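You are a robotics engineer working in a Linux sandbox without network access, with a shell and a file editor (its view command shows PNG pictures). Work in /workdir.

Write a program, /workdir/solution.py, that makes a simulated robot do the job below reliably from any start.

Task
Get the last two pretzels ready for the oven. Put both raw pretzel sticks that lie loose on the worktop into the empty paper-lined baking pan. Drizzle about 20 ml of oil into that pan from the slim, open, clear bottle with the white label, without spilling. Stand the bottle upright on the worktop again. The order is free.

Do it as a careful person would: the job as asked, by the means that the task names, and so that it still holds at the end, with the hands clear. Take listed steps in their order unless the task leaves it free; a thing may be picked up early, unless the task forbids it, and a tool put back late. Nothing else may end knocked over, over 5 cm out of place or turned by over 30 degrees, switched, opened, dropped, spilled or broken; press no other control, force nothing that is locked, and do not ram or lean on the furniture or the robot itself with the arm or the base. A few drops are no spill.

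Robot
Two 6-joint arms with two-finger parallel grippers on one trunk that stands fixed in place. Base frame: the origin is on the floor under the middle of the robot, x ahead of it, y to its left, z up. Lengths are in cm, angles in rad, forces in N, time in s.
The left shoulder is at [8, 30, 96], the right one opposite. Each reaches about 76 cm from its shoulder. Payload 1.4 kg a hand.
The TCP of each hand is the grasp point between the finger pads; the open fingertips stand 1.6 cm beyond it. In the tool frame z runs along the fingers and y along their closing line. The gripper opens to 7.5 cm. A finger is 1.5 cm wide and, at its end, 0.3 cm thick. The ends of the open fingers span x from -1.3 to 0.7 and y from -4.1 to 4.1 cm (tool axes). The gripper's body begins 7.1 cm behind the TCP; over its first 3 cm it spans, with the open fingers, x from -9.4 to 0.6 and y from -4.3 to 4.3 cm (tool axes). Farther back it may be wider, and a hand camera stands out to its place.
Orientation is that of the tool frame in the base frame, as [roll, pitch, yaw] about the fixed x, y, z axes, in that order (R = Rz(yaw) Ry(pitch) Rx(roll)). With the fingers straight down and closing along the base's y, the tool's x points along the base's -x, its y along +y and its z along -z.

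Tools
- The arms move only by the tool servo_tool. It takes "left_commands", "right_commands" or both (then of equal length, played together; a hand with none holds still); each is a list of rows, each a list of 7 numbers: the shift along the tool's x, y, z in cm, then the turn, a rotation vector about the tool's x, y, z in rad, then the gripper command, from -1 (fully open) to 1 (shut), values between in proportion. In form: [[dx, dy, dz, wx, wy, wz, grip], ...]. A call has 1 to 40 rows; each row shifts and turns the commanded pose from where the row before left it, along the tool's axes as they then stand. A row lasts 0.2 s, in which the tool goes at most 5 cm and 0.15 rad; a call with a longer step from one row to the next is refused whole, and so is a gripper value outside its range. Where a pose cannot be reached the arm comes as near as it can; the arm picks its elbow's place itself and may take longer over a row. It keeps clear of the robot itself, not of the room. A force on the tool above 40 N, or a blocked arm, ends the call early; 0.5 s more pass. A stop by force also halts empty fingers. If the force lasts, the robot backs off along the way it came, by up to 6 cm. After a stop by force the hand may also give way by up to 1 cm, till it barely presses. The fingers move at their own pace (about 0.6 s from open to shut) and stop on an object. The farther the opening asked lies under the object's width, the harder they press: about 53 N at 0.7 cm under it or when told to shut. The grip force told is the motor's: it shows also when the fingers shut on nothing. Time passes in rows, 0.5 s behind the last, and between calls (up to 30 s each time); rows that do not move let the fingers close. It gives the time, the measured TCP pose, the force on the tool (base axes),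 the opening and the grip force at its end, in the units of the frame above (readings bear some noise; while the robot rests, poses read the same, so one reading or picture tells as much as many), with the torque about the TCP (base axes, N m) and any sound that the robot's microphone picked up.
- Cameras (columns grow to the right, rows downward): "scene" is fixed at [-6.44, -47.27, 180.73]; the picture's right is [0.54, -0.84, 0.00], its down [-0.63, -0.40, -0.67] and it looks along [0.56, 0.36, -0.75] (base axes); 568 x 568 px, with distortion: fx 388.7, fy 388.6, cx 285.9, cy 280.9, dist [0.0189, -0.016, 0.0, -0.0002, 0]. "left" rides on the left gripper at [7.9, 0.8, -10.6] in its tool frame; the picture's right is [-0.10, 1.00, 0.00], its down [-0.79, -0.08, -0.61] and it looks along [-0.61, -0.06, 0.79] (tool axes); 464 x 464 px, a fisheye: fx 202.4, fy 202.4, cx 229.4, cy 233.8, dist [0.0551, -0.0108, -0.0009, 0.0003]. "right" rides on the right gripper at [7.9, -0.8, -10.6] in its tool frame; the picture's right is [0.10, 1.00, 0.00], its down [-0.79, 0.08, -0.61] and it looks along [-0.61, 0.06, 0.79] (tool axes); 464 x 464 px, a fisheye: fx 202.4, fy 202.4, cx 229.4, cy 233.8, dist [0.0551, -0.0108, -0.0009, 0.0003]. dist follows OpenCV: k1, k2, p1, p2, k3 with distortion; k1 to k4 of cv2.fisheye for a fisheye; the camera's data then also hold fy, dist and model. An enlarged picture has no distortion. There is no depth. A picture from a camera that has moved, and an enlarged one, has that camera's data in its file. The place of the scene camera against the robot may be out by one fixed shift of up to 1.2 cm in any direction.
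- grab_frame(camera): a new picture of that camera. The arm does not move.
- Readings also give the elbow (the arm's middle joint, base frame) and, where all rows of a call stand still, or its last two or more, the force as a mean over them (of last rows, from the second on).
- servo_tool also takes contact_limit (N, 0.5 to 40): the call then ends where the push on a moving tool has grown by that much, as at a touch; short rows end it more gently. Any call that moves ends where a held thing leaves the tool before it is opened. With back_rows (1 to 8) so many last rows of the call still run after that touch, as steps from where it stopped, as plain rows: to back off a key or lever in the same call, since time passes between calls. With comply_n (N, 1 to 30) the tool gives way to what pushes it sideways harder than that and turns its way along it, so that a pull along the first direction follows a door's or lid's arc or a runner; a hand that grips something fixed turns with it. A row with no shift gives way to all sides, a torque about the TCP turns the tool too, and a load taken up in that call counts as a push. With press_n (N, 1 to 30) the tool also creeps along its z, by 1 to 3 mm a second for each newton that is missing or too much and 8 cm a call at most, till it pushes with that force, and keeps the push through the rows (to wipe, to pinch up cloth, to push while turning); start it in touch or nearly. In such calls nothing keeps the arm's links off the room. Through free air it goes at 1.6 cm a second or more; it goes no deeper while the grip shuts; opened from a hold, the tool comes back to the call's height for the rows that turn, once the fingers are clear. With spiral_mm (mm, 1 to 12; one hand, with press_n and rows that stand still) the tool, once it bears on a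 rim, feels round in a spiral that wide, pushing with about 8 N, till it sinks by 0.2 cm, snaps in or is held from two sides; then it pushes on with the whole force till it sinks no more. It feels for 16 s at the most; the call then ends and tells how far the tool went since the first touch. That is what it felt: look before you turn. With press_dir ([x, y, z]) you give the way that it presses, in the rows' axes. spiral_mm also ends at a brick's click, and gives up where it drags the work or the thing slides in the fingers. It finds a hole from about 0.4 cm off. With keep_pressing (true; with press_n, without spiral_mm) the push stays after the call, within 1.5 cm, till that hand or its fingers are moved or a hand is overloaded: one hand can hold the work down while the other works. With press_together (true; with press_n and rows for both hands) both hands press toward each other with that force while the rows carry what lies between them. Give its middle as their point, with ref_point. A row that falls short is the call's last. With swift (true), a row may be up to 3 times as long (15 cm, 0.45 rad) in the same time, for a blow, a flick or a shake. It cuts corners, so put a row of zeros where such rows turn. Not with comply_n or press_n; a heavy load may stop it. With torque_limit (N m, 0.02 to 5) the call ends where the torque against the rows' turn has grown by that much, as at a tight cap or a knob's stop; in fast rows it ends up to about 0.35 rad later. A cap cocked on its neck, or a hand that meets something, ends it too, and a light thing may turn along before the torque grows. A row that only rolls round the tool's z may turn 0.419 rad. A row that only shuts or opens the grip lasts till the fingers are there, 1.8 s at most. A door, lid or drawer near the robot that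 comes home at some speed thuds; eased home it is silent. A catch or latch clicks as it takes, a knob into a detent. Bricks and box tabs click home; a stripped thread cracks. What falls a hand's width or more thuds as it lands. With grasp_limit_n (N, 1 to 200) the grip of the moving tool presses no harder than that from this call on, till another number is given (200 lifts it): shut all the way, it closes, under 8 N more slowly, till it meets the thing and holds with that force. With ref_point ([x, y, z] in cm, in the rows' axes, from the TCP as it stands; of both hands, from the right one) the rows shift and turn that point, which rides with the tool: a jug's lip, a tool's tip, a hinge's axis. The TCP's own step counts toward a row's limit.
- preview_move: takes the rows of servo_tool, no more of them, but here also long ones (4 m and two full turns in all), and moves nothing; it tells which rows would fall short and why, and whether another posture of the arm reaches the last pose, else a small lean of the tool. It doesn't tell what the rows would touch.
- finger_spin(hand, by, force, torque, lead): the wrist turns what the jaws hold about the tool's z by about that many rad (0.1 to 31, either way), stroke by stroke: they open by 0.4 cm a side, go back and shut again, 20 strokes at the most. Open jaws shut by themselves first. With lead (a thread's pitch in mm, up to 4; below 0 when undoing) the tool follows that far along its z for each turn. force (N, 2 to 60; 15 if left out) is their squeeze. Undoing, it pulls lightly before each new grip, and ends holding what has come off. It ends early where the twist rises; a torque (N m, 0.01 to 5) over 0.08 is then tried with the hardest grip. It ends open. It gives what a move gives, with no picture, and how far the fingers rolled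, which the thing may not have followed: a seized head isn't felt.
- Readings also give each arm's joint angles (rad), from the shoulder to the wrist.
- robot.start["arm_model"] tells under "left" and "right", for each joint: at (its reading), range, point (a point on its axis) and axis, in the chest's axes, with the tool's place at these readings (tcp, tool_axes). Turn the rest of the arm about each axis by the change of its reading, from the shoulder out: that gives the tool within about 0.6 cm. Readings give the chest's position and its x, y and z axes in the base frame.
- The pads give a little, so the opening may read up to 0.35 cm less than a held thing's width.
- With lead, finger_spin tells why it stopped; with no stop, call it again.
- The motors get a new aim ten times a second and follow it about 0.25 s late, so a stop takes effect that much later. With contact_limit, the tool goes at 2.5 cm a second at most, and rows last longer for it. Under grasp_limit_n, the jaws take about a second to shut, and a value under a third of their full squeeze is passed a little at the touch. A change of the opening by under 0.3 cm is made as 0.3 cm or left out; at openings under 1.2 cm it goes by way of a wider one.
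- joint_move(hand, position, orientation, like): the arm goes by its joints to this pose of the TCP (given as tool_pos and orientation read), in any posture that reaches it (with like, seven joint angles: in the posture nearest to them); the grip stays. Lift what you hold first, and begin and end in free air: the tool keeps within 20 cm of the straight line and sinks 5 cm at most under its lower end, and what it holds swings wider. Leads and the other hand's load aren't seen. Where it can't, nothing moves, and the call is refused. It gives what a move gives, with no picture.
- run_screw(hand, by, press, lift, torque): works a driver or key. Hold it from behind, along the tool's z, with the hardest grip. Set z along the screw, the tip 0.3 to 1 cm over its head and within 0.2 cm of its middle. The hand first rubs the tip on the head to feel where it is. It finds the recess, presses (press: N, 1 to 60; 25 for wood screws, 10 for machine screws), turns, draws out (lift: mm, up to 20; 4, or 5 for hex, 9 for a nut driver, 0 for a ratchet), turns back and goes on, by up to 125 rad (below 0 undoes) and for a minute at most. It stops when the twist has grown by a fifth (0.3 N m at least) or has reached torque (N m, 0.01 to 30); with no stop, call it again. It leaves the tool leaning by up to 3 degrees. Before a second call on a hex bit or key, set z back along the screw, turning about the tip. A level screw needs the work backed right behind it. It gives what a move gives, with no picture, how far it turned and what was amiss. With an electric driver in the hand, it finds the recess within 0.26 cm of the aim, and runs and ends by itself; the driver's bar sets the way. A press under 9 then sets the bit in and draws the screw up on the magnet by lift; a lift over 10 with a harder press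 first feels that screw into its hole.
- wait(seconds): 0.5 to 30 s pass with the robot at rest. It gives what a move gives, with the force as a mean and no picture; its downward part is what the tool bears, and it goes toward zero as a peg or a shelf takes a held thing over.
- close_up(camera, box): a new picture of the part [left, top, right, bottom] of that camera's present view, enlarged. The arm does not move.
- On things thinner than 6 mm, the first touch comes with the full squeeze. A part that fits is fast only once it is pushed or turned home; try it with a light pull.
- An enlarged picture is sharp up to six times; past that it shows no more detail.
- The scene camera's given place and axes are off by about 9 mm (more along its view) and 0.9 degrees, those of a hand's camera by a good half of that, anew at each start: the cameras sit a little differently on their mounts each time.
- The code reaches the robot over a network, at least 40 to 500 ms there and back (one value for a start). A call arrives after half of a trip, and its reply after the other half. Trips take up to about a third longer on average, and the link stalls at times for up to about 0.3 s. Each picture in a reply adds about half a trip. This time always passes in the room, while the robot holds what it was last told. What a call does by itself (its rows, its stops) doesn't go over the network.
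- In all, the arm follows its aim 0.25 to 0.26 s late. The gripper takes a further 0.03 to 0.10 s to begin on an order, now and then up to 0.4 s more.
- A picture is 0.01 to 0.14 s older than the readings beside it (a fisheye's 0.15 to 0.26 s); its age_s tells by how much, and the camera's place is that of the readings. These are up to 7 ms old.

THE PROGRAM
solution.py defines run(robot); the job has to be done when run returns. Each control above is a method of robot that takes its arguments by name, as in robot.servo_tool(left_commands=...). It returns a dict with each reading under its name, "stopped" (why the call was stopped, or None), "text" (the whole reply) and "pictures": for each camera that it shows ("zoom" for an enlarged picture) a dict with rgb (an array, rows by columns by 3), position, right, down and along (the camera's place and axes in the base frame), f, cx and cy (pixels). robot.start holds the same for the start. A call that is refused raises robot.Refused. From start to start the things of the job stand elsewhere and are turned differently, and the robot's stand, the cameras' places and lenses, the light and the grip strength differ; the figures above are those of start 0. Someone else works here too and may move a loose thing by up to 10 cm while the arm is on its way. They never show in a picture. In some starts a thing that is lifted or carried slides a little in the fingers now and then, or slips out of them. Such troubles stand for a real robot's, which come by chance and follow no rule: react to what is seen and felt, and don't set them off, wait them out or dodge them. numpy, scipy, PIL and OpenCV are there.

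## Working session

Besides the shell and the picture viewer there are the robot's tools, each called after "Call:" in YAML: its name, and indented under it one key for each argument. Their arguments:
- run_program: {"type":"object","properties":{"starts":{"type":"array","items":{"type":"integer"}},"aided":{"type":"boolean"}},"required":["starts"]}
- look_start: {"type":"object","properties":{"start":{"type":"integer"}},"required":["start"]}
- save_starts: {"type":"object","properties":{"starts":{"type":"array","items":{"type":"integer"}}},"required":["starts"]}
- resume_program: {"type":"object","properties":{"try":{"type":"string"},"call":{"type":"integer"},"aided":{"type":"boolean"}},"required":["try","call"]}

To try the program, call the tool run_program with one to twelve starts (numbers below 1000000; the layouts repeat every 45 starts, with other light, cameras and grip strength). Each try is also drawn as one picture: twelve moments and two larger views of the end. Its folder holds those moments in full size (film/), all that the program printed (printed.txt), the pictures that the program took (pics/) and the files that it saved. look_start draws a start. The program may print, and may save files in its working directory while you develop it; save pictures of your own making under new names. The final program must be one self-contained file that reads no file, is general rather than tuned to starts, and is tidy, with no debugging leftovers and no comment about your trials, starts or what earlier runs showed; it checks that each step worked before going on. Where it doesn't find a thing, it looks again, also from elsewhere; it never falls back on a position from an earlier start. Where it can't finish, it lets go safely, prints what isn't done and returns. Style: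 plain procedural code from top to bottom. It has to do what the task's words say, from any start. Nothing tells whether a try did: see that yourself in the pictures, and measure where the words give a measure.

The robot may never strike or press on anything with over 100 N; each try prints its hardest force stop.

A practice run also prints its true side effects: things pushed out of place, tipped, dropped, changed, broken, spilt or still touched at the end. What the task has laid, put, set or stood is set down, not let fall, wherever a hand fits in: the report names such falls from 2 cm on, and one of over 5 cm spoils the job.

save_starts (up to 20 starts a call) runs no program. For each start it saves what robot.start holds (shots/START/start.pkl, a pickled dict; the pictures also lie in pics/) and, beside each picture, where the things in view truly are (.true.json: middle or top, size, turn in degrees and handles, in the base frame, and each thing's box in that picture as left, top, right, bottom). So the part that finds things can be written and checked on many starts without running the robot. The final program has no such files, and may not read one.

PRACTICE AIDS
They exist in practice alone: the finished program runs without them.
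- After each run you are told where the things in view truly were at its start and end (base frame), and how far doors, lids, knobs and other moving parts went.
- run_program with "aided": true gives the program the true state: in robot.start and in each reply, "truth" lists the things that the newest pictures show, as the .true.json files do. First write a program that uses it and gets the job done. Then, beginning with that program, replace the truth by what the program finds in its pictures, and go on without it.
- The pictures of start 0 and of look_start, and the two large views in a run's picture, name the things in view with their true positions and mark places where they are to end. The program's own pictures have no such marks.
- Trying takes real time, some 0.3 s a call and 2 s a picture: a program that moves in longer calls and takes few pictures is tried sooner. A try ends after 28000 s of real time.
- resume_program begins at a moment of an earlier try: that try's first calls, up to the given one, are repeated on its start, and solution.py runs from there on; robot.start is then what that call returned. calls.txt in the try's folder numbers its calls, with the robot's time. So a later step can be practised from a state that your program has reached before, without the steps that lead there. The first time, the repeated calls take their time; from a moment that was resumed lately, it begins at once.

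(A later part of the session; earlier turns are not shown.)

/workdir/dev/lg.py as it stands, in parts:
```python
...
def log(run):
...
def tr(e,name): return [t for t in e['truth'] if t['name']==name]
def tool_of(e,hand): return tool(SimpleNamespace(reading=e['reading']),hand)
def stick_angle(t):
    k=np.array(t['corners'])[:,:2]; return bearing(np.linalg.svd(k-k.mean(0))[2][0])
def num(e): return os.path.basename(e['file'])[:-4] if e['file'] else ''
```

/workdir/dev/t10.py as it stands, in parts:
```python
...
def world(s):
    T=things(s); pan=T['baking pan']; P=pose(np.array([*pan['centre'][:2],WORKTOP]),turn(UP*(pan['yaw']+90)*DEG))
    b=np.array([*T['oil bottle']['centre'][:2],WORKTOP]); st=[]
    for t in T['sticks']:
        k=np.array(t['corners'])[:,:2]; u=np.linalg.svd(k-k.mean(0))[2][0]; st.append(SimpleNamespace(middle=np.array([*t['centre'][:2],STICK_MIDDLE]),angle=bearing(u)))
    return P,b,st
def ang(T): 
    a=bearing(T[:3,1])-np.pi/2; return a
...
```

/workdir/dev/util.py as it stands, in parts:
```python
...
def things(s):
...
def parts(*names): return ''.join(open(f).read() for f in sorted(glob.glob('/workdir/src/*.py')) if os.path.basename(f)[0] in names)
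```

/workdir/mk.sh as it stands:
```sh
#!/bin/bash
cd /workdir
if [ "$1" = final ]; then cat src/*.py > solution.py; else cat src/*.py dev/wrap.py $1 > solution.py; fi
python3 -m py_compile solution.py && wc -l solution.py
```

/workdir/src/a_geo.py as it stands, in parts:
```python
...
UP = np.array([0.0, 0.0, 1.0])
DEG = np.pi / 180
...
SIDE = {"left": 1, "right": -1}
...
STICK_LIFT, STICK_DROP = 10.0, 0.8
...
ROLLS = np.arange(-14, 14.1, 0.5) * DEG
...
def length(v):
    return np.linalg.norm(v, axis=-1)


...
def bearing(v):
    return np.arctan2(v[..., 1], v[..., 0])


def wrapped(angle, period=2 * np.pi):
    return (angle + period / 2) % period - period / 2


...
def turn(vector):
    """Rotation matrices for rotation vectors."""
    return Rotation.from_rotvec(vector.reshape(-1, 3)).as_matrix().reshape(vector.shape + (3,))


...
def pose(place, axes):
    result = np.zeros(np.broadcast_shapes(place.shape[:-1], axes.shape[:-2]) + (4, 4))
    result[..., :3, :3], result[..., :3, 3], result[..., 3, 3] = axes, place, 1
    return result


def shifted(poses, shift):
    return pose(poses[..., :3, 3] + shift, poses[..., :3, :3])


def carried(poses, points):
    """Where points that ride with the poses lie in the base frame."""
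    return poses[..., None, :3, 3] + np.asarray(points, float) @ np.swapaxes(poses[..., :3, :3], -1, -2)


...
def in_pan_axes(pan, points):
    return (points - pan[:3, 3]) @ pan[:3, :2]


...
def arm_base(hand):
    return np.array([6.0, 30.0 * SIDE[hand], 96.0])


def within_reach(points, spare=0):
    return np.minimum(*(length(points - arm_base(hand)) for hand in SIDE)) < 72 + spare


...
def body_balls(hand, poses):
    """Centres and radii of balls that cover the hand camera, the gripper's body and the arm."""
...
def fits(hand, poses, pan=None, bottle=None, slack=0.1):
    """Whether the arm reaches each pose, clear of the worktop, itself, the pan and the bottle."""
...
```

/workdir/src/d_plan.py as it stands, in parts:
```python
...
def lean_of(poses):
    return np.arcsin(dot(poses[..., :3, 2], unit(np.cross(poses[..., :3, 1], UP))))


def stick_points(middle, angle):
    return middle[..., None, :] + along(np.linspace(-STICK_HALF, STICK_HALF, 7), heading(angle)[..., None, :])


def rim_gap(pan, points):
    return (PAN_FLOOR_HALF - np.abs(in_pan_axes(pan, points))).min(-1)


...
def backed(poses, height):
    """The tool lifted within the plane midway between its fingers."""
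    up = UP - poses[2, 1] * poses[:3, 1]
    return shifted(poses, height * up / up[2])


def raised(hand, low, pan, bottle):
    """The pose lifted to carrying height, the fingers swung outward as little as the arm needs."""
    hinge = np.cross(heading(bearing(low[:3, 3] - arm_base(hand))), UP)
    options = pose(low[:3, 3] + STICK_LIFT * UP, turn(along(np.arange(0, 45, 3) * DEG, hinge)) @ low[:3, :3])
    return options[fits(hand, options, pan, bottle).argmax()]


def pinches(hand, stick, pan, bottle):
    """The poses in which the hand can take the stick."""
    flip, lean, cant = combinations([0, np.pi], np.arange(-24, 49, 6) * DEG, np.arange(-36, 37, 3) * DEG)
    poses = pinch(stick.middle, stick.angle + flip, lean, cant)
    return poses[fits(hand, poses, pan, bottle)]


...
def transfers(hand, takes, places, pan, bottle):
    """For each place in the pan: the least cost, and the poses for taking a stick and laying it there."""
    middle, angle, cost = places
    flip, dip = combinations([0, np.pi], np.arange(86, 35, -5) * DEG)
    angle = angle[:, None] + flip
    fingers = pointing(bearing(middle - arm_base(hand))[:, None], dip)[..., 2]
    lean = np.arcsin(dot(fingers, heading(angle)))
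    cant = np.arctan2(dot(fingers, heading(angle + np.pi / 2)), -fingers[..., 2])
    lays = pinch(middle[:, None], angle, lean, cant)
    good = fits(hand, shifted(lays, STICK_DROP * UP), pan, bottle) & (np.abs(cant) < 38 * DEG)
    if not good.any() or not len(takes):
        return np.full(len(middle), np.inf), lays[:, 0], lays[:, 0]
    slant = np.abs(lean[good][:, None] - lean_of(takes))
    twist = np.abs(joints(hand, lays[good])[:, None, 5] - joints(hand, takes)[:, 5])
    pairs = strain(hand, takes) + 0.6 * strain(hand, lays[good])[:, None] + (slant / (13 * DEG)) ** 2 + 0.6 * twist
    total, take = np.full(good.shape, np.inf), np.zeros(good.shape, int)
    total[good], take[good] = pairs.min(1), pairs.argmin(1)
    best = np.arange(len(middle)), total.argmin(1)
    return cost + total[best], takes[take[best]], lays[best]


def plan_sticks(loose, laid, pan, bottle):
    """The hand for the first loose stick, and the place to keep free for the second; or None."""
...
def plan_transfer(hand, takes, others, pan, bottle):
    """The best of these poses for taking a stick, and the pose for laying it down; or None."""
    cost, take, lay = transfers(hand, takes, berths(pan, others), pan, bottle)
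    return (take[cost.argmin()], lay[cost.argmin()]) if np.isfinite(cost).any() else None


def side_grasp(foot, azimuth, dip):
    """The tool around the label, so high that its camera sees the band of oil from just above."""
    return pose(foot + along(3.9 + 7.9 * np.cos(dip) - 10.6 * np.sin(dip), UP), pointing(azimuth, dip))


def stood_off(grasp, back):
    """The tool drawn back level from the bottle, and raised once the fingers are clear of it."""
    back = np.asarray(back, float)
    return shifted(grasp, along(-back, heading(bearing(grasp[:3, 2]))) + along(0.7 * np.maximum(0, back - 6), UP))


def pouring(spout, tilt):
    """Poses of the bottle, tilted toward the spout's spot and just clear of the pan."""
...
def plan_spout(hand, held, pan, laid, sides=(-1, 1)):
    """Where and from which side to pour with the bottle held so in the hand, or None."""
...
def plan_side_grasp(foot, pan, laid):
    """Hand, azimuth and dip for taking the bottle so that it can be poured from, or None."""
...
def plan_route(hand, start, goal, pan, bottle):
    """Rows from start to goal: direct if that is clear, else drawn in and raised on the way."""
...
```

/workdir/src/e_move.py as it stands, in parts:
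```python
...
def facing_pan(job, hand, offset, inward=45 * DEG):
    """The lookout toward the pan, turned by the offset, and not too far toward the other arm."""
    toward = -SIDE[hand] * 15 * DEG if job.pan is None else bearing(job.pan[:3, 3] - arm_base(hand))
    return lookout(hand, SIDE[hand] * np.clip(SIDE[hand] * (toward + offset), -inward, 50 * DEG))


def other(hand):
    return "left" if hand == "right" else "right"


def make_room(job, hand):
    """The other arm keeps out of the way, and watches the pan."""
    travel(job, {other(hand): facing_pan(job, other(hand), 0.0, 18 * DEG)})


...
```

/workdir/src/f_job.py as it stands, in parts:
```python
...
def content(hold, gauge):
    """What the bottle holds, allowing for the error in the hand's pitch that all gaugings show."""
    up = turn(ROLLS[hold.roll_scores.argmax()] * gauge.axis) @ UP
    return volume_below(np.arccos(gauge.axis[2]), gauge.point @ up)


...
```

```bash
cd /workdir && cat > dev/h10.py <<'E'
import sys; sys.path.insert(0,'/workdir/dev')
from t10 import *
exec(parts('e'))
def clear(h,poses,P):
    o=other(h); L=facing_pan(SimpleNamespace(pan=P),o,0.,18*DEG); a,ra=body_balls(h,poses); b,rb=body_balls(o,L[None])
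    b=np.concatenate([b[0],L[None,:3,3]]); rb=np.append(rb,4)
    return np.nanmin(length(a[:,:,None]-b)-ra[:,None]-rb)
for s in range(int(sys.argv[1]),45,2):
    P,b,st=world(s); laid=[]; out=''; t0=time.time(); T=things(s)
    for n,k in enumerate(st):
        h,kept=plan_sticks(st[n:],laid,P,b); G,D=plan_transfer(h,pinches(h,k,P,b),laid+kept,P,b)
        laid.append(SimpleNamespace(middle=D[:3,3],angle=ang(D)))
        A,B=raised(h,G,P,b),raised(h,D,P,b); ro=plan_route(h,A,B,P,b)
        out+=' | %s c%.0f %s gap%.0f'%(h[0],np.arcsin(G[2,1])/DEG,'' if fits(h,np.array([A,B,backed(G,3.5),backed(D,3.8)]),P,b,.08).all() else 'BAD',clear(h,np.concatenate([ro,[G,D]]),P))
    r=plan_side_grasp(b,P,laid)
    h,az,dip=r; G=side_grasp(b,az,dip); held=np.linalg.inv(G)@pose(b,turn(az*UP)); sp=plan_spout(h,held,P,laid)
    way=pouring(sp,np.arange(0,105,13)*DEG)@np.linalg.inv(held)
    cam=carried(stood_off(G,np.arange(0,9.)),[[7.9,0,-10.6]])[:,0]
    near=[(n,round(length((cam-o['centre'])[:,:2]).min(),1)) for n,o in T.items() if n in('oil bottle cap','ramekin','pastry brush') and length((cam-o['centre'])[:,:2]).min()<max(o['size'])/2+5]
    out+=' || %s sk%.0f dip%.0f pan%.0f spot%s side%d gap%.0f %s'%(h[0],(az-bearing(b-arm_base(h)))/DEG,dip/DEG,-rim_gap(P,cam).max(),in_pan_axes(P,sp.spot).round().astype(int),sp.side,clear(h,way,P),near or '')
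    print(s,out,'%.1fs'%(time.time()-t0))
E
export OMP_NUM_THREADS=1; (python3 dev/h10.py 0 > /tmp/a.txt & python3 dev/h10.py 1 > /tmp/b.txt; wait); sort -n /tmp/a.txt /tmp/b.txt | sed 's/np.float64//g'
```

```text
0  | r c-12  gap18 | r c-24  gap25 || r sk20 dip20 pan12 spot[4 0] side1 gap37  6.4s
1  | l c0 BAD gap9 | l c0 BAD gap15 || r sk10 dip20 pan11 spot[6 0] side1 gap25  7.0s
2  | l c0 BAD gap9 | l c0 BAD gap12 || r sk0 dip20 pan19 spot[4 0] side1 gap26  7.0s
3  | r c-9  gap12 | l c3  gap6 || r sk10 dip20 pan10 spot[ 4 -2] side1 gap37  6.2s
4  | l c0 BAD gap13 | l c0 BAD gap17 || r sk10 dip20 pan19 spot[-6  0] side1 gap24  6.9s
5  | r c-12  gap18 | r c-24  gap25 || r sk0 dip20 pan10 spot[6 0] side1 gap41  6.5s
6  | r c-24  gap12 | l c12  gap23 || r sk0 dip20 pan11 spot[-6  0] side1 gap32  6.3s
7  | r c-9  gap20 | r c-18  gap27 || r sk10 dip20 pan10 spot[-8 -2] side1 gap42  6.0s
8  | r c0 BAD gap23 | r c9 BAD gap30 || r sk30 dip20 pan11 spot[-6  0] side1 gap47  6.5s
9  | l c0  gap23 | l c3 BAD gap17 || r sk0 dip20 pan18 spot[4 0] side1 gap27  5.8s
10  | l c0  gap11 | l c3 BAD gap16 || r sk0 dip20 pan10 spot[6 0] side1 gap33  5.7s
11  | l c0  gap13 | l c0 BAD gap16 || r sk0 dip20 pan20 spot[6 0] side1 gap25  6.5s
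12  | l c0  gap16 | l c3 BAD gap24 || r sk0 dip20 pan14 spot[-2  0] side1 gap29  6.0s
13  | l c0 BAD gap11 | l c0 BAD gap17 || r sk0 dip20 pan16 spot[6 0] side1 gap26  6.5s
14  | r c-9  gap20 | r c-24  gap25 || r sk0 dip20 pan11 spot[-6  2] side1 gap43  6.4s
15  | l c0  gap13 | l c0 BAD gap20 || r sk0 dip20 pan11 spot[-4  0] side1 gap23  6.9s
16  | l c0 BAD gap11 | l c0 BAD gap17 || r sk0 dip20 pan13 spot[6 0] side1 gap26  6.7s
17  | l c0  gap7 | l c3  gap12 || r sk0 dip20 pan17 spot[-6  0] side1 gap33  6.2s
18  | r c-12  gap18 | r c-24  gap25 || r sk10 dip20 pan10 spot[6 0] side1 gap41  6.0s
19  | l c0 BAD gap38 | l c0 BAD gap47 || r sk0 dip5 pan17 spot[-6 -2] side1 gap16  7.1s
20  | l c0  gap14 | l c0 BAD gap8 || r sk0 dip20 pan12 spot[-6  0] side1 gap27  6.4s
21  | r c-9  gap12 | l c-6  gap4 || r sk0 dip20 pan14 spot[-4  0] side1 gap34  6.1s
22  | l c0 BAD gap8 | l c0 BAD gap13 || r sk10 dip20 pan12 spot[-6  0] side1 gap27  6.2s
23  | r c-9  gap12 | l c3  gap5 || r sk0 dip20 pan11 spot[-4  2] side1 gap38  5.9s
24  | r c-9  gap12 | l c6  gap5 || r sk0 dip20 pan11 spot[-4  2] side1 gap35  6.1s
25  | l c0 BAD gap11 | l c0 BAD gap17 || r sk0 dip20 pan14 spot[6 0] side1 gap26  6.2s
26  | r c-9  gap12 | l c3  gap6 || r sk30 dip20 pan12 spot[ 4 -2] side1 gap37  5.8s
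27  | r c-12  gap18 | r c-24  gap25 || r sk10 dip20 pan11 spot[6 0] side1 gap41  6.0s
28  | l c0  gap11 | l c0 BAD gap15 || r sk0 dip20 pan13 spot[-6  0] side1 gap24  6.9s
29  | r c-24  gap12 | l c12  gap23 || r sk10 dip20 pan11 spot[-6  0] side1 gap32  6.1s
30  | r c-9  gap20 | r c-24  gap25 || r sk20 dip20 pan11 spot[-6  0] side1 gap40  5.8s
31  | l c0 BAD gap10 | l c0 BAD gap13 || r sk0 dip20 pan15 spot[4 0] side1 gap27  6.6s
32  | r c-9  gap12 | l c3  gap4 || r sk0 dip20 pan10 spot[-4  2] side1 gap35  6.3s
33  | l c0  gap7 | l c3 BAD gap17 || r sk0 dip20 pan16 spot[-6  0] side1 gap28  6.7s
34  | l c0  gap11 | l c3  gap16 || r sk0 dip20 pan14 spot[-6  0] side1 gap31  6.1s
35  | l c0 BAD gap11 | l c0 BAD gap17 || r sk10 dip20 pan12 spot[6 0] side1 gap26  6.1s
36  | l c0  gap14 | l c3 BAD gap7 || r sk0 dip20 pan10 spot[6 2] side1 gap31  5.9s
37  | r c-9  gap12 | l c3  gap6 || r sk10 dip20 pan11 spot[ 4 -2] side1 gap35  5.8s
38  | l c0  gap11 | l c0 BAD gap16 || r sk0 dip20 pan15 spot[6 0] side1 gap24  6.2s
39  | r c-15  gap16 | l c15  gap6 || r sk0 dip20 pan11 spot[-4  2] side1 gap35  5.8s
40  | l c0 BAD gap12 | l c0 BAD gap17 || r sk0 dip20 pan12 spot[-6  0] side1 gap24  6.3s
41  | l c0 BAD gap11 | l c0 BAD gap17 || r sk0 dip20 pan15 spot[6 0] side1 gap26  6.2s
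42  | r c9  gap22 | r c-18  gap32 || r sk20 dip20 pan11 spot[6 0] side1 gap44  6.5s
43  | r c-6  gap13 | l c3  gap3 || r sk10 dip20 pan11 spot[-4  2] side1 gap39  5.8s
44  | l c0 BAD gap11 | l c0 BAD gap17 || r sk0 dip20 pan13 spot[6 0] side1 gap26  6.2s
```

```bash
cd /workdir && cat > dev/ed.py <<'E'
def sub(path,old,new):
    path='/workdir/src/'+path; s=open(path).read(); assert s.count(old)==1,(path,old,s.count(old)); open(path,'w').write(s.replace(old,new))
def between(path,a,b,new):
    path='/workdir/src/'+path; s=open(path).read(); i=s.index(a); j=s.index(b,i) if b else len(s); open(path,'w').write(s[:i]+new+s[j:])
E
python3 - <<'E'
import sys; sys.path.insert(0,'dev')
from ed import *
sub('d_plan.py','def pinches(hand','''def workable(hand, low, pan, bottle):
    """Whether the arm reaches these poses and can lift the tool straight off them."""
    return fits(hand, low, pan, bottle) & fits(hand, shifted(low, 4 * UP), slack=0.07)


def pinches(hand''')
sub('d_plan.py','return poses[fits(hand, poses, pan, bottle)]','return poses[workable(hand, poses, pan, bottle)]')
sub('d_plan.py','good = fits(hand, shifted(lays, STICK_DROP * UP), pan, bottle) &','good = workable(hand, shifted(lays, STICK_DROP * UP), pan, bottle) &')
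sub('e_move.py','facing_pan(job, other(hand), 0.0, 18 * DEG)','facing_pan(job, other(hand), -SIDE[hand] * 25 * DEG, 20 * DEG)')
E
sed -i 's/o,0.,18\*DEG/o,-SIDE[h]*25*DEG,20*DEG/; s/P,b,.08)/P,b,.06)/' dev/h10.py
python3 - <<'E'
s=open('/workdir/dev/h10.py').read()
s=s.replace("' | %s c%.0f %s gap%.0f'%(h[0],","' | %s l%.0f>%.0f c%.0f %s rim%.1f gap%.0f'%(h[0],lean_of(G)/DEG,lean_of(D)/DEG,").replace("else 'BAD',","else 'BAD',rim_gap(P,stick_points(D[:3,3],ang(D))).min(),")
s=s.replace("out+=' || %s","out+='' and ' || %s")
open('/workdir/dev/h10.py','w').write(s)
E
export OMP_NUM_THREADS=1; (python3 dev/h10.py 0 > /tmp/a.txt & python3 dev/h10.py 1 > /tmp/b.txt; wait); sort -n /tmp/a.txt /tmp/b.txt | sed 's/np.float64//g'
```

```text
0  | r l36>34 c-12  rim3.9 gap18 | r l36>34 c-27  rim3.8 gap24 6.6s
1  | l l6>7 c0  rim4.1 gap13 | l l-6>-6 c-3  rim4.3 gap18 7.6s
2  | l l0>-2 c0  rim4.4 gap14 | l l-6>-5 c-3  rim4.4 gap16 6.7s
3  | r l36>39 c-9  rim5.6 gap12 | l l42>39 c3  rim3.7 gap13 6.8s
4  | l l-6>-4 c0  rim4.4 gap21 | l l0>-1 c-3  rim4.6 gap17 6.8s
5  | r l36>34 c-12  rim4.5 gap18 | r l36>34 c-27  rim6.6 gap24 6.8s
6  | l l30>33 c0  rim2.9 gap17 | l l42>38 c12  rim3.6 gap21 6.9s
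7  | r l42>39 c-9  rim4.5 gap19 | r l48>39 c-18  rim5.6 gap27 6.8s
8  | r l0>-1 c3  rim4.5 gap23 | r l-6>-4 c9  rim5.2 gap31 7.2s
9  | l l36>39 c0  rim4.9 gap28 | l l36>39 c6  rim4.4 gap21 6.8s
10  | r l36>39 c-18  rim4.2 gap9 | l l36>34 c3  rim3.9 gap14 6.6s
11  | l l0>-1 c0  rim4.4 gap17 | l l-6>-6 c-3  rim4.1 gap20 7.0s
12  | l l36>39 c0  rim4.2 gap20 | l l36>38 c6  rim3.2 gap26 6.5s
13  | l l-6>-4 c0  rim4.4 gap16 | l l-6>-7 c-3  rim4.3 gap21 7.4s
14  | r l42>39 c-9  rim4.5 gap19 | r l36>34 c-27  rim8.1 gap24 6.9s
15  | l l0>3 c0  rim4.5 gap15 | l l-6>-6 c-3  rim4.3 gap21 7.0s
16  | l l-6>-4 c0  rim4.4 gap16 | l l-6>-7 c-3  rim4.3 gap21 6.9s
17  | l l36>33 c0  rim4.3 gap12 | l l42>42 c3  rim3.2 gap18 7.0s
18  | r l36>34 c-12  rim4.5 gap18 | r l36>34 c-27  rim6.6 gap24 6.5s
19  | l l0>-2 c0  rim4.4 gap41 | l l-6>-5 c0  rim4.4 gap48 7.6s
20  | l l-6>-5 c0  rim5.0 gap17 | l l-6>-4 c-3  rim4.5 gap12 6.8s
21  | r l36>34 c-9  rim3.9 gap12 | l l42>39 c3  rim3.4 gap21 6.8s
22  | l l12>12 c0  rim4.1 gap11 | l l36>34 c3  rim4.8 gap23 7.2s
23  | r l36>34 c-9  rim5.6 gap12 | l l42>38 c3  rim3.7 gap12 7.0s
24  | r l36>34 c-9  rim5.6 gap12 | l l36>37 c6  rim3.9 gap11 6.6s
25  | l l-6>-4 c0  rim4.4 gap16 | l l-6>-7 c-3  rim4.3 gap21 7.1s
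26  | r l36>39 c-9  rim5.6 gap12 | l l42>39 c3  rim3.7 gap13 6.6s
27  | r l36>34 c-12  rim4.5 gap18 | r l36>34 c-27  rim6.6 gap24 6.6s
28  | l l6>7 c0  rim4.1 gap14 | l l-6>-4 c-3  rim4.4 gap17 7.5s
29  | l l30>33 c0  rim2.9 gap17 | l l42>38 c12  rim3.6 gap21 6.7s
30  | r l42>39 c-9  rim4.5 gap19 | r l36>34 c-27  rim5.5 gap24 6.9s
31  | l l6>5 c0  rim4.2 gap15 | l l-6>-6 c-3  rim4.1 gap16 7.1s
32  | r l36>34 c-9  rim5.5 gap12 | l l42>38 c3  rim4.0 gap10 6.9s
33  | l l36>38 c0  rim4.3 gap18 | l l36>39 c6  rim4.9 gap24 6.7s
34  | l l42>41 c0  rim4.7 gap21 | l l30>33 c6  rim4.3 gap16 6.4s
35  | l l-6>-4 c0  rim4.4 gap16 | l l-6>-7 c-3  rim4.3 gap21 7.0s
36  | l l42>42 c0  rim3.2 gap18 | l l36>34 c6  rim4.4 gap13 6.3s
37  | r l36>34 c-9  rim5.6 gap12 | l l42>42 c3  rim3.8 gap12 6.7s
38  | l l-6>-4 c0  rim5.1 gap18 | l l-6>-4 c-3  rim4.5 gap14 6.8s
39  | r l42>39 c-15  rim5.6 gap16 | l l42>39 c15  rim3.0 gap11 6.3s
40  | l l-6>-5 c0  rim4.4 gap20 | l l0>-1 c-3  rim4.6 gap16 7.0s
41  | l l-6>-4 c0  rim4.4 gap16 | l l-6>-7 c-3  rim4.3 gap21 6.6s
42  | r l36>34 c-3  rim4.5 gap26 | r l36>33 c-18  rim5.6 gap32 6.2s
43  | r l42>39 c-6  rim4.5 gap13 | r l48>39 c-12  rim5.8 gap20 6.8s
44  | l l-6>-4 c0  rim4.4 gap16 | l l-6>-7 c-3  rim4.3 gap21 7.0s
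```

```bash
cd /workdir && cat > dev/tl.py <<'E'
from lg import *
what=sys.argv[2] if len(sys.argv)>2 else 'psbo'; lo,hi=(map(float,sys.argv[3:5]) if len(sys.argv)>4 else (0,1e9))
def panerr(P,e):
    t=tr(e,'parchment sheet'); b=tr(e,'baking pan')
    return 'err %s %.0f'%(P[:2,3]-b[0]['centre'][:2],wrapped(bearing(P[:3,0])-(b[0]['yaw']+90)*DEG,np.pi)/DEG) if b else 'at %s'%P[:2,3]
for run in sorted(d.split('/')[-2] for d in glob.glob('/workdir/runs/%s/log.pkl'%sys.argv[1])):
  print('==',run); Q=[]; PQ=[]; last=None
  for e in log(run):
    f,r,a=e['f'],e['r'],e['a']; o=None; by=e['by'][-1] if e['by'] else ''
    if f=='find_pan':
        PQ.append(round(r[1],2))
        if tr(e,'baking pan'): last=e
    if f=='fit_bottle' and by!='find_bottles': Q.append(round(r[2],2))
    if not lo<=e['t']<=hi: continue
    if f=='find_pan' and 'P' in what: o='pan %s %s q%.2f %s'%(by,num(e),r[1],panerr(r[0],e))
    if f in('watch_pan','settle_pan'):
        if 'p' in what: o='%s %s %s %s %s'%(f[:5],by,r,PQ,panerr(a[0].pan,last or e) if a[0].pan is not None else '')
        PQ=[]
    if f=='find_sticks' and ('S' in what or 's' in what and by=='spot_stick'):
        o='sticks %s %s'%(e['by'][-2] if by=='spot_stick' else by,num(e)); T=tr(e,'pretzel stick')
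        for s in [s for s in r if within_reach(s.middle)][:2]:
            t=min(T,key=lambda t:length(s.middle-t['centre'])) if T else None
            o+=' (%s odd%.1f)'%('e%s %.0f'%(s.middle[:2]-t['centre'][:2],wrapped(s.angle-stick_angle(t),np.pi)/DEG) if t and length(s.middle-t['centre'])<9 else 'X%s'%s.middle[:2],s.odd)
    if f=='holds_stick' and ('s' in what or 'h' in what):
        h=a[1]; T=tool_of(e,h); t=min(tr(e,'pretzel stick'),key=lambda t:length(T[:3,3]-t['centre']),default=None)
        o='holds %s %s %s open %.2f F %.1f'%(by,num(e),r,e['reading'][h+'_opening'],e['reading'][h+'_gripper_force'])+(' stick %s low %.1f'%(np.array(t['centre'])-T[:3,3],min(c[2] for c in t['corners'])) if t else '')
    if f=='feel_worktop' and ('s' in what or 'h' in what): o='feel %s %.2f lean %.0f cant %.0f'%(a[1],r,lean_of(a[2])/DEG,np.arcsin(a[2][2,1])/DEG)
    if f=='move_stick' and ('s' in what or 'h' in what or not r): o='MOVE %s'%r
    if f in('line_up','plan_sticks','plan_transfer','plan_side_grasp','take_bottle','close_in','carry_stick','pick_stick','read_gauge','survey') and r is None: o=f+' None'
    if f=='loose_sticks' and not r: o='no loose; laid %d'%len(a[0].laid)
    if f=='sight_bottle':
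        t=tr(e,'oil bottle')
        if 'b' in what and (by!='locate_bottle' or 'B' in what or not r):
            o='sight %s %s '%(by,num(e))
            if r: o+='%s lean %s'%('err %s'%(r[0]+10.3*r[1]-t[0]['centre']) if t else r[0],r[1][:2]/DEG)
            o+=' q %s'%Q
        Q=[]
    if f=='track_bottle':
        if Q and 'b' in what: o='refit %s %s %s %s'%(by,num(e),Q,np.round(a[1].seen[:3,3],2).tolist())
        Q=[]
    if f=='mount_error' and 'm' in what: o='mount %s %.2f'%(np.round(r[0],2).tolist(),r[1])
    if f=='near_shore': shoreq=r[1]; shot=e
    if f=='read_gauge' and r and 'o' in what:
        t=tr(shot,'oil bottle'); h=a[1]
        o='oil %s tilt %.1f (%s) q%.2f roll %.1f V %.1f'%(num(shot),np.arccos(r.axis[2])/DEG,t[0]['tilt'] if t else '',r.match,ROLLS[h.roll_scores.argmax()]/DEG,content(h,r))
    if f=='pour_portion' and 'o' in what: o='PORTION %.1f %s'%(a[2]/DEG,r)
    if f=='order':
        if r.get('stopped'): o='STOP %s %s'%(e['by'][-4:-1],r['stopped'][:70])
        for k in r:
            if 'reach' in k or 'sound' in k or 'hear' in k or 'microphone' in k: o=(o or '')+' NOTE %s %s %s'%(e['by'][-4:-2],k[:12],str(r[k])[:90])
    if o: print('%3d %5.1f'%(e['n'],e['t']),o)
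E
./mk.sh
```

```text
1424 solution.py
```

Call:
run_program:
  starts: [45,46,48,49,50,51,52,53,54,64]
  aided: true

```text
start 45: the program ran to its end; ended at 297 s after 195 calls; force stops 0; side effects: none; picture: runs/011_start45/film.png
truly, at the start (base frame, cm): pretzel stick middle [49.2, 5.9, 92.8]; baking pan middle [58.0, -24.7, 92.7], turned 0.0 degrees; pretzel stick middle [58.7, 3.7, 92.9]; oil bottle middle [56.6, -57.0, 102.1], turned 109.0 degrees; worktop top [74.0, -74.0, 91.8], turned -90.0 degrees; parchment sheet middle [57.4, -24.1, 92.7], its own corners [[44.1, -44.4, 94.0], [70.9, -44.1, 93.9], [70.8, -4.0, 94.0], [44.0, -4.0, 94.6]], 99% lying open; gap cover strip middle [65.1, 20.2, 91.2], turned -90.0 degrees; cutlery drawer middle [62.5, -52.2, 77.0], slid to 0.0 (shut 0.0, open 40.0); utensil drawer middle [62.4, -4.4, 77.0], slid to 0.0 (shut 0.0, open 40.0); oven door middle [39.9, 59.6, 57.2], turned to -0.0 degrees (shut 0.0, open 88.0); oil bottle cap middle [57.0, -65.0, 92.5], turned -90.0 degrees
truly, at the end (base frame, cm): pretzel stick middle [57.4, -26.5, 93.8]; baking pan middle [58.0, -24.7, 92.7], turned 0.0 degrees; pretzel stick middle [59.0, -29.5, 93.5]; oil bottle middle [57.3, -57.3, 102.1], turned 109.0 degrees; worktop top [74.0, -74.0, 91.8], turned -90.0 degrees; parchment sheet middle [56.5, -25.0, 93.6], its own corners [[53.9, -48.8, 95.2], [77.3, -35.9, 96.5], [61.7, -6.5, 98.9], [36.5, -12.8, 94.2]], 91% lying open
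truly, parts that move: cutlery drawer slides from 0 (shut) to 400 (open) mm: 0 at the start, 0 to 0 on the way, 0 at the end; utensil drawer slides from 0 (shut) to 400 (open) mm: 0 at the start, 0 to 0 on the way, 0 at the end; oven door turns from 0 (shut) to 88 (open) degrees: -0 at the start, -0 to -0 on the way, -0 at the end; baking soda box flap turns from 0 (shut) to 170 (open) degrees: 84 at the start, 84 to 84 on the way, 84 at the end; right front burner knob turns from 0 (shut) to 290 (open) degrees: 0 at the start, 0 to 0 on the way, 0 at the end; corn starch box flap turns from 0 (shut) to 170 (open) degrees: 100 at the start, 100 to 100 on the way, 100 at the end
Sticks laid in the pan: 1. Oil poured: 19.3 ml.
Not done: 1 of the two sticks could not be laid in the pan.
real 1787 s

start 46: the program ran to its end; ended at 235 s after 157 calls; force stops 0; side effects: none; picture: runs/011_start46/film.png
truly, at the start (base frame, cm): pretzel stick middle [39.2, 25.9, 92.8]; baking pan middle [46.6, -2.9, 92.7], turned -88.0 degrees; pretzel stick middle [48.7, 23.7, 92.9]; oil bottle middle [45.6, -21.8, 102.1], turned 89.0 degrees; oil bottle cap middle [47.0, -45.0, 92.5], turned -90.0 degrees; gap cover strip middle [55.1, 40.2, 91.2], turned -90.0 degrees; utensil drawer middle [52.4, 15.6, 77.0], slid to 0.0 (shut 0.0, open 40.0); parchment sheet middle [47.2, -2.3, 92.7], its own corners [[26.4, 10.3, 93.9], [27.7, -16.4, 94.0], [67.7, -15.1, 94.0], [66.9, 11.7, 94.6]], 100% lying open; pastry brush middle [60.0, -47.0, 92.4], turned -86.0 degrees; cutlery drawer middle [52.5, -32.2, 77.0], slid to 0.0 (shut 0.0, open 40.0)
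truly, at the end (base frame, cm): pretzel stick middle [39.4, -1.4, 93.4]; baking pan middle [46.6, -2.9, 92.7], turned -88.0 degrees; pretzel stick middle [46.8, -2.5, 93.8]; oil bottle middle [46.4, -21.7, 102.1], turned 89.0 degrees; worktop top [64.0, -54.0, 91.8], turned -90.0 degrees; oil bottle cap middle [47.0, -45.0, 92.5], turned -90.0 degrees; gap cover strip middle [55.1, 40.2, 91.2], turned -90.0 degrees; parchment sheet middle [47.8, -4.8, 93.0], its own corners [[27.5, 8.7, 92.9], [27.4, -18.0, 93.9], [68.1, -18.1, 94.5], [66.7, 8.6, 95.6]], 97% lying open
truly, parts that move: utensil drawer slides from 0 (shut) to 400 (open) mm: 0 at the start, 0 to 0 on the way, 0 at the end; cutlery drawer slides from 0 (shut) to 400 (open) mm: 0 at the start, 0 to 0 on the way, 0 at the end; corn starch box flap turns from 0 (shut) to 170 (open) degrees: 100 at the start, 100 to 100 on the way, 100 at the end; baking soda box flap turns from 0 (shut) to 170 (open) degrees: 84 at the start, 84 to 84 on the way, 84 at the end
Sticks laid in the pan: 2. Oil poured: 20.6 ml.
real 1557 s

start 48: the program ran to its end; ended at 307 s after 208 calls; force stops 0; side effects: none; picture: runs/011_start48/film.png
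truly, at the start (base frame, cm): pretzel stick middle [44.2, 10.9, 92.8]; baking pan middle [56.0, -18.0, 92.7], turned -90.0 degrees; pretzel stick middle [53.7, 8.7, 92.9]; oil bottle middle [57.0, -41.0, 102.1], turned -51.0 degrees; gap cover strip middle [60.1, 25.2, 91.2], turned -90.0 degrees; cutlery drawer middle [57.5, -47.2, 77.0], slid to 0.0 (shut 0.0, open 40.0); parchment sheet middle [56.6, -17.4, 92.7], its own corners [[36.3, -4.1, 94.0], [36.5, -30.8, 93.9], [76.7, -30.9, 94.0], [76.7, -4.1, 94.6]], 99% lying open
truly, at the end (base frame, cm): pretzel stick middle [59.5, -20.1, 93.6]; baking pan middle [56.0, -18.0, 92.7], turned -90.0 degrees; pretzel stick middle [61.6, -28.5, 93.7]; oil bottle middle [57.7, -40.9, 102.2], turned -37.0 degrees; worktop top [69.0, -69.0, 91.8], turned -90.0 degrees; parchment sheet middle [55.2, -27.5, 93.4], its own corners [[34.0, -17.5, 97.4], [37.2, -43.2, 95.3], [76.4, -37.8, 96.0], [73.9, -12.4, 92.7]], 95% lying open; hood light switch middle [53.6, 44.1, 151.4], turned to 10.0 degrees (shut -10.0, open 10.0); gap cover strip middle [60.1, 25.2, 91.2], turned -90.0 degrees
truly, parts that move: cutlery drawer slides from 0 (shut) to 400 (open) mm: 0 at the start, 0 to 0 on the way, 0 at the end; utensil drawer slides from 0 (shut) to 400 (open) mm: 0 at the start, 0 to 0 on the way, 0 at the end; corn starch box flap turns from 0 (shut) to 170 (open) degrees: 100 at the start, 100 to 100 on the way, 100 at the end; baking soda box flap turns from 0 (shut) to 170 (open) degrees: 84 at the start, 84 to 84 on the way, 84 at the end; right front burner knob turns from 0 (shut) to 290 (open) degrees: 0 at the start, 0 to 0 on the way, 0 at the end; right rear burner knob turns from 0 (shut) to 290 (open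) degrees: 0 at the start, 0 to 0 on the way, 0 at the end; hood light switch turns from -10 (shut) to 10 (open) degrees: 10 at the start, 10 to 10 on the way, 10 at the end
Sticks laid in the pan: 2. Oil poured: 20.5 ml.
real 3138 s

start 49: the program ran to its end; ended at 244 s after 135 calls; force stops 0; side effects: none; picture: runs/011_start49/film.png
truly, at the start (base frame, cm): pretzel stick middle [39.2, 25.9, 92.8]; baking pan middle [47.9, -0.1, 92.7], turned 87.0 degrees; pretzel stick middle [48.7, 23.7, 92.9]; oil bottle middle [36.1, -25.7, 102.1], turned -151.0 degrees; worktop top [64.0, -54.0, 91.8], turned -90.0 degrees; oil bottle cap middle [47.0, -45.0, 92.5], turned -90.0 degrees; gap cover strip middle [55.1, 40.2, 91.2], turned -90.0 degrees; parchment sheet middle [47.3, -0.6, 92.7], its own corners [[66.9, -14.9, 94.1], [68.0, 11.7, 93.9], [27.9, 13.8, 94.0], [26.5, -12.9, 94.6]], 100% lying open; utensil drawer middle [52.4, 15.6, 77.0], slid to 0.0 (shut 0.0, open 40.0); pastry brush middle [60.0, -47.0, 92.4], turned -86.0 degrees; cutlery drawer middle [52.5, -32.2, 77.0], slid to 0.0 (shut 0.0, open 40.0)
truly, at the end (base frame, cm): pretzel stick middle [50.7, 0.0, 93.3]; baking pan middle [47.9, -0.1, 92.7], turned 87.0 degrees; pretzel stick middle [38.7, 1.0, 93.4]; oil bottle middle [37.1, -25.6, 102.1], turned -150.0 degrees; worktop top [64.0, -54.0, 91.8], turned -90.0 degrees; oil bottle cap middle [47.0, -45.0, 92.5], turned -90.0 degrees; gap cover strip middle [55.1, 40.2, 91.2], turned -90.0 degrees; parchment sheet middle [46.5, -1.0, 92.8], its own corners [[66.7, -14.3, 94.1], [66.8, 12.3, 93.5], [27.0, 12.5, 94.8], [26.2, -14.3, 94.6]], 98% lying open
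truly, parts that move: utensil drawer slides from 0 (shut) to 400 (open) mm: 0 at the start, 0 to 0 on the way, 0 at the end; cutlery drawer slides from 0 (shut) to 400 (open) mm: 0 at the start, 0 to 0 on the way, 0 at the end; right front burner knob turns from 0 (shut) to 290 (open) degrees: 0 at the start, 0 to 0 on the way, 0 at the end; corn starch box flap turns from 0 (shut) to 170 (open) degrees: 100 at the start, 100 to 100 on the way, 100 at the end; baking soda box flap turns from 0 (shut) to 170 (open) degrees: 84 at the start, 84 to 84 on the way, 84 at the end
Sticks laid in the pan: 2. Oil poured: 29.9 ml.
real 1492 s

start 50: the program ran to its end; ended at 240 s after 173 calls; force stops 0; side effects: none; picture: runs/011_start50/film.png
truly, at the start (base frame, cm): pretzel stick middle [49.2, 5.9, 92.8]; baking pan middle [61.0, -23.0, 92.7], turned -90.0 degrees; pretzel stick middle [58.7, 3.7, 92.9]; oil bottle middle [51.9, -55.0, 102.1], turned 135.0 degrees; parchment sheet middle [61.6, -22.4, 92.7], its own corners [[41.3, -9.1, 94.0], [41.5, -35.8, 93.9], [81.7, -35.9, 94.0], [81.7, -9.1, 94.6]], 99% lying open; gap cover strip middle [65.1, 20.2, 91.2], turned -90.0 degrees; cutlery drawer middle [62.5, -52.2, 77.0], slid to 0.0 (shut 0.0, open 40.0); utensil drawer middle [62.4, -4.4, 77.0], slid to 0.0 (shut 0.0, open 40.0); oven door middle [39.9, 59.6, 57.2], turned to -0.0 degrees (shut 0.0, open 88.0); oil bottle cap middle [57.0, -65.0, 92.5], turned -90.0 degrees
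truly, at the end (base frame, cm): pretzel stick middle [63.0, -27.2, 93.5]; baking pan middle [61.0, -23.0, 92.7], turned -90.0 degrees; pretzel stick middle [62.4, -31.0, 93.6]; oil bottle middle [52.6, -55.6, 102.1], turned 135.0 degrees; parchment sheet middle [61.2, -33.6, 93.5], its own corners [[39.8, -22.4, 94.8], [43.3, -48.3, 97.7], [82.5, -44.7, 95.4], [79.7, -18.2, 93.7]], 96% lying open
truly, parts that move: cutlery drawer slides from 0 (shut) to 400 (open) mm: 0 at the start, 0 to 0 on the way, 0 at the end; utensil drawer slides from 0 (shut) to 400 (open) mm: 0 at the start, 0 to 0 on the way, 0 at the end; oven door turns from 0 (shut) to 88 (open) degrees: -0 at the start, -0 to -0 on the way, -0 at the end; baking soda box flap turns from 0 (shut) to 170 (open) degrees: 84 at the start, 84 to 84 on the way, 84 at the end; corn starch box flap turns from 0 (shut) to 170 (open) degrees: 100 at the start, 100 to 100 on the way, 100 at the end
Sticks laid in the pan: 1. Oil poured: 18.9 ml.
Not done: 1 of the two sticks could not be laid in the pan.
real 1348 s

start 51: the program ran to its end; ended at 240 s after 161 calls; force stops 0; side effects: none; picture: runs/011_start51/film.png
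truly, at the start (base frame, cm): pretzel stick middle [49.2, 15.9, 92.8]; baking pan middle [61.0, -13.0, 92.7], turned -90.0 degrees; pretzel stick middle [58.7, 13.7, 92.9]; oil bottle middle [44.9, -33.0, 102.1], turned -19.0 degrees; worktop top [74.0, -64.0, 91.8], turned -90.0 degrees; parchment sheet middle [61.6, -12.4, 92.7], its own corners [[41.3, 0.9, 94.0], [41.5, -25.8, 93.9], [81.7, -25.9, 94.0], [81.7, 0.9, 94.6]], 99% lying open; gap cover strip middle [65.1, 30.2, 91.2], turned -90.0 degrees; cutlery drawer middle [62.5, -42.2, 77.0], slid to 0.0 (shut 0.0, open 40.0); oil bottle cap middle [57.0, -55.0, 92.5], turned -90.0 degrees; utensil drawer middle [62.4, 5.6, 77.0], slid to 0.0 (shut 0.0, open 40.0)
truly, at the end (base frame, cm): pretzel stick middle [51.0, -12.9, 93.5]; baking pan middle [61.0, -13.0, 92.7], turned -90.0 degrees; pretzel stick middle [63.9, -7.6, 93.6]; oil bottle middle [45.6, -33.2, 102.1], turned -18.0 degrees; worktop top [74.0, -64.0, 91.8], turned -90.0 degrees
truly, parts that move: cutlery drawer slides from 0 (shut) to 400 (open) mm: 0 at the start, 0 to 0 on the way, 0 at the end; utensil drawer slides from 0 (shut) to 400 (open) mm: 0 at the start, 0 to 0 on the way, 0 at the end; corn starch box flap turns from 0 (shut) to 170 (open) degrees: 100 at the start, 100 to 100 on the way, 100 at the end; baking soda box flap turns from 0 (shut) to 170 (open) degrees: 84 at the start, 84 to 84 on the way, 84 at the end
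Sticks laid in the pan: 2. Oil poured: 22.5 ml.
real 1681 s

start 52: the program ran to its end; ended at 238 s after 155 calls; force stops 0; side effects: none; picture: runs/011_start52/film.png
truly, at the start (base frame, cm): pretzel stick middle [49.2, 5.9, 92.8]; baking pan middle [59.2, -28.2, 92.7], turned -91.0 degrees; pretzel stick middle [58.7, 3.7, 92.9]; oil bottle middle [50.8, -56.9, 102.1], turned -54.0 degrees; parchment sheet middle [59.8, -27.7, 92.7], its own corners [[39.7, -13.9, 93.9], [39.5, -40.6, 94.0], [79.5, -41.5, 94.0], [80.3, -14.8, 94.6]], 100% lying open; gap cover strip middle [65.1, 20.2, 91.2], turned -90.0 degrees; cutlery drawer middle [62.5, -52.2, 77.0], slid to 0.0 (shut 0.0, open 40.0); oil bottle cap middle [57.0, -65.0, 92.5], turned -90.0 degrees; oven door middle [39.9, 59.6, 57.2], turned to -0.0 degrees (shut 0.0, open 88.0)
truly, at the end (base frame, cm): pretzel stick middle [54.1, -38.1, 93.7]; baking pan middle [59.2, -28.4, 92.7], turned -91.0 degrees; pretzel stick middle [64.5, -27.4, 93.4]; oil bottle middle [51.6, -57.3, 102.1], turned -54.0 degrees; worktop top [74.0, -74.0, 91.8], turned -90.0 degrees; parchment sheet middle [57.9, -32.4, 93.4], its own corners [[34.4, -27.1, 95.6], [45.0, -50.7, 95.3], [81.1, -38.2, 93.7], [71.5, -13.4, 95.4]], 92% lying open
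truly, parts that move: cutlery drawer slides from 0 (shut) to 400 (open) mm: 0 at the start, 0 to 0 on the way, 0 at the end; oven door turns from 0 (shut) to 88 (open) degrees: -0 at the start, -0 to -0 on the way, -0 at the end; utensil drawer slides from 0 (shut) to 400 (open) mm: 0 at the start, 0 to 0 on the way, 0 at the end; baking soda box flap turns from 0 (shut) to 170 (open) degrees: 84 at the start, 84 to 84 on the way, 84 at the end; corn starch box flap turns from 0 (shut) to 170 (open) degrees: 100 at the start, 100 to 100 on the way, 100 at the end
Sticks laid in the pan: 2. Oil poured: 20.2 ml.
real 1935 s

start 53: the program ran to its end; ended at 235 s after 124 calls; force stops 0; side effects: none; picture: runs/011_start53/film.png
truly, at the start (base frame, cm): pretzel stick middle [44.2, -9.1, 92.8]; baking pan middle [52.2, -39.2, 92.7], turned 82.0 degrees; pretzel stick middle [53.7, -11.3, 92.9]; oil bottle middle [41.2, -63.3, 102.1], turned -39.0 degrees; worktop top [69.0, -89.0, 91.8], turned -90.0 degrees; parchment sheet middle [51.5, -39.7, 92.7], its own corners [[69.8, -55.7, 93.9], [73.2, -29.2, 94.0], [33.6, -23.5, 94.0], [29.7, -50.0, 94.6]], 100% lying open; gap cover strip middle [60.1, 5.2, 91.2], turned -90.0 degrees
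truly, at the end (base frame, cm): pretzel stick middle [44.0, -38.5, 93.4]; baking pan middle [52.2, -39.2, 92.7], turned 82.0 degrees; pretzel stick middle [57.6, -41.3, 93.5]; oil bottle middle [42.1, -63.7, 102.1], turned -39.0 degrees; parchment sheet middle [49.3, -41.1, 93.0], its own corners [[68.0, -56.5, 94.5], [71.0, -30.1, 92.2], [31.0, -25.6, 94.9], [27.9, -52.1, 95.5]], 97% lying open; hood fan switch middle [53.6, 30.6, 151.4], turned to -10.0 degrees (shut -10.0, open 10.0); hood light switch middle [53.6, 24.1, 151.4], turned to 10.0 degrees (shut -10.0, open 10.0)
truly, parts that move: hood light switch turns from -10 (shut) to 10 (open) degrees: 10 at the start, 10 to 10 on the way, 10 at the end; hood fan switch turns from -10 (shut) to 10 (open) degrees: -10 at the start, -10 to -10 on the way, -10 at the end; utensil drawer slides from 0 (shut) to 400 (open) mm: 0 at the start, 0 to 0 on the way, 0 at the end; cutlery drawer slides from 0 (shut) to 400 (open) mm: 0 at the start, 0 to 0 on the way, 0 at the end; corn starch box flap turns from 0 (shut) to 170 (open) degrees: 100 at the start, 100 to 100 on the way, 100 at the end; right front burner knob turns from 0 (shut) to 290 (open) degrees: 0 at the start, 0 to 0 on the way, 0 at the end; baking soda box flap turns from 0 (shut) to 170 (open) degrees: 84 at the start, 84 to 84 on the way, 84 at the end
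Sticks laid in the pan: 2. Oil poured: 20.7 ml.
real 1525 s

start 54: the program ran to its end; ended at 221 s after 144 calls; force stops 0; side effects: none; picture: runs/011_start54/film.png
truly, at the start (base frame, cm): pretzel stick middle [44.2, 20.9, 92.8]; baking pan middle [54.2, -6.7, 92.7], turned 85.0 degrees; pretzel stick middle [53.7, 18.7, 92.9]; oil bottle middle [57.1, -38.3, 102.1], turned -68.0 degrees; worktop top [69.0, -59.0, 91.8], turned -90.0 degrees; oil bottle cap middle [52.0, -50.0, 92.5], turned -90.0 degrees; cutlery drawer middle [57.5, -37.2, 77.0], slid to 0.0 (shut 0.0, open 40.0); gap cover strip middle [60.1, 35.2, 91.2], turned -90.0 degrees; utensil drawer middle [57.4, 10.6, 77.0], slid to 0.0 (shut 0.0, open 40.0); parchment sheet middle [53.6, -7.2, 92.7], its own corners [[72.7, -22.2, 94.1], [74.7, 4.4, 93.9], [34.8, 7.9, 94.0], [32.3, -18.7, 94.6]], 99% lying open; pastry brush middle [65.0, -52.0, 92.4], turned -86.0 degrees; ramekin middle [71.0, -35.0, 94.1], turned -90.0 degrees
truly, at the end (base frame, cm): pretzel stick middle [56.9, -1.9, 93.3]; baking pan middle [54.2, -6.7, 92.7], turned 85.0 degrees; pretzel stick middle [48.8, -9.1, 93.4]; oil bottle middle [58.0, -38.2, 102.1], turned -69.0 degrees; worktop top [69.0, -59.0, 91.8], turned -90.0 degrees; oil bottle cap middle [52.0, -50.0, 92.5], turned -90.0 degrees; parchment sheet middle [50.7, -6.1, 92.9], its own corners [[69.0, -22.0, 94.0], [72.7, 4.3, 92.2], [32.9, 10.0, 95.2], [28.7, -16.4, 95.1]], 100% lying open; gap cover strip middle [60.1, 35.2, 91.2], turned -90.0 degrees
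truly, parts that move: cutlery drawer slides from 0 (shut) to 400 (open) mm: 0 at the start, 0 to 0 on the way, 0 at the end; utensil drawer slides from 0 (shut) to 400 (open) mm: 0 at the start, 0 to 0 on the way, 0 at the end; baking soda box flap turns from 0 (shut) to 170 (open) degrees: 84 at the start, 84 to 84 on the way, 84 at the end; corn starch box flap turns from 0 (shut) to 170 (open) degrees: 100 at the start, 100 to 100 on the way, 100 at the end
Sticks laid in the pan: 2. Oil poured: 19.1 ml.
real 1878 s

start 64: the program ran to its end; ended at 358 s after 246 calls; force stops 0; side effects: none; picture: runs/011_start64/film.png
truly, at the start (base frame, cm): pretzel stick middle [30.6, 46.0, 92.8]; baking pan middle [58.8, 29.7, 92.7], turned -56.0 degrees; pretzel stick middle [38.9, 51.2, 92.9]; oil bottle middle [72.1, 0.4, 102.1], turned -33.0 degrees; worktop top [104.7, 7.1, 91.8], turned -45.0 degrees; gap cover strip middle [31.7, 67.4, 91.2], turned -45.0 degrees; utensil drawer middle [47.2, 48.1, 77.0], slid to 0.0 (shut 0.0, open 40.0); parchment sheet middle [59.0, 30.5, 92.7], its own corners [[34.7, 30.2, 93.9], [49.9, 8.2, 94.0], [83.1, 30.5, 94.0], [68.4, 52.8, 94.5]], 100% lying open
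truly, at the end (base frame, cm): pretzel stick middle [56.4, 28.9, 93.7]; baking pan middle [58.8, 29.7, 92.7], turned -56.0 degrees; pretzel stick middle [60.7, 24.6, 93.3]; oil bottle middle [72.3, 1.6, 102.1], turned -36.0 degrees; worktop top [104.7, 7.1, 91.8], turned -45.0 degrees; parchment sheet middle [61.6, 26.8, 93.2], its own corners [[37.7, 24.0, 94.7], [55.5, 6.1, 92.8], [85.7, 29.7, 93.9], [68.2, 50.0, 93.8]], 97% lying open
truly, parts that move: utensil drawer slides from 0 (shut) to 400 (open) mm: 0 at the start, 0 to 0 on the way, 0 at the end; corn starch box flap turns from 0 (shut) to 170 (open) degrees: 100 at the start, 100 to 100 on the way, 100 at the end; right front burner knob turns from 0 (shut) to 290 (open) degrees: 0 at the start, 0 to 0 on the way, 0 at the end; cutlery drawer slides from 0 (shut) to 400 (open) mm: 0 at the start, 0 to 0 on the way, 0 at the end; baking soda box flap turns from 0 (shut) to 170 (open) degrees: 84 at the start, 84 to 84 on the way, 84 at the end
Sticks laid in the pan: 2. Oil poured: 18.6 ml.
real 1833 s
```

```bash
cd /workdir; python3 dev/tl.py '011_start5[0]' psbo | cut -c1-170; python3 dev/tl.py '011_start49' o
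```

```text
== 011_start50
== 011_start49Traceback (most recent call last):
  File "/workdir/dev/tl.py", line 8, in <module>
    for e in log(run):
             ~~~^^^^^
  File "/workdir/dev/lg.py", line 18, in log
    if isinstance(x,dict) and 'camera' in x: e['file'],e['truth']=known[key(x)]; e['pic']=x
                                                                  ~~~~~^^^^^^^^
KeyError: ('scene', (np.float64(14.91), np.float64(-79.79), np.float64(167.51)), 559.0, 285.9)
Traceback (most recent call last):
  File "/workdir/dev/tl.py", line 8, in <module>
    for e in log(run):
             ~~~^^^^^
  File "/workdir/dev/lg.py", line 18, in log
    if isinstance(x,dict) and 'camera' in x: e['file'],e['truth']=known[key(x)]; e['pic']=x
                                                                  ~~~~~^^^^^^^^
KeyError: ('scene', (np.float64(61.12), np.float64(-52.18), np.float64(184.1)), 637.8, 285.9)
```

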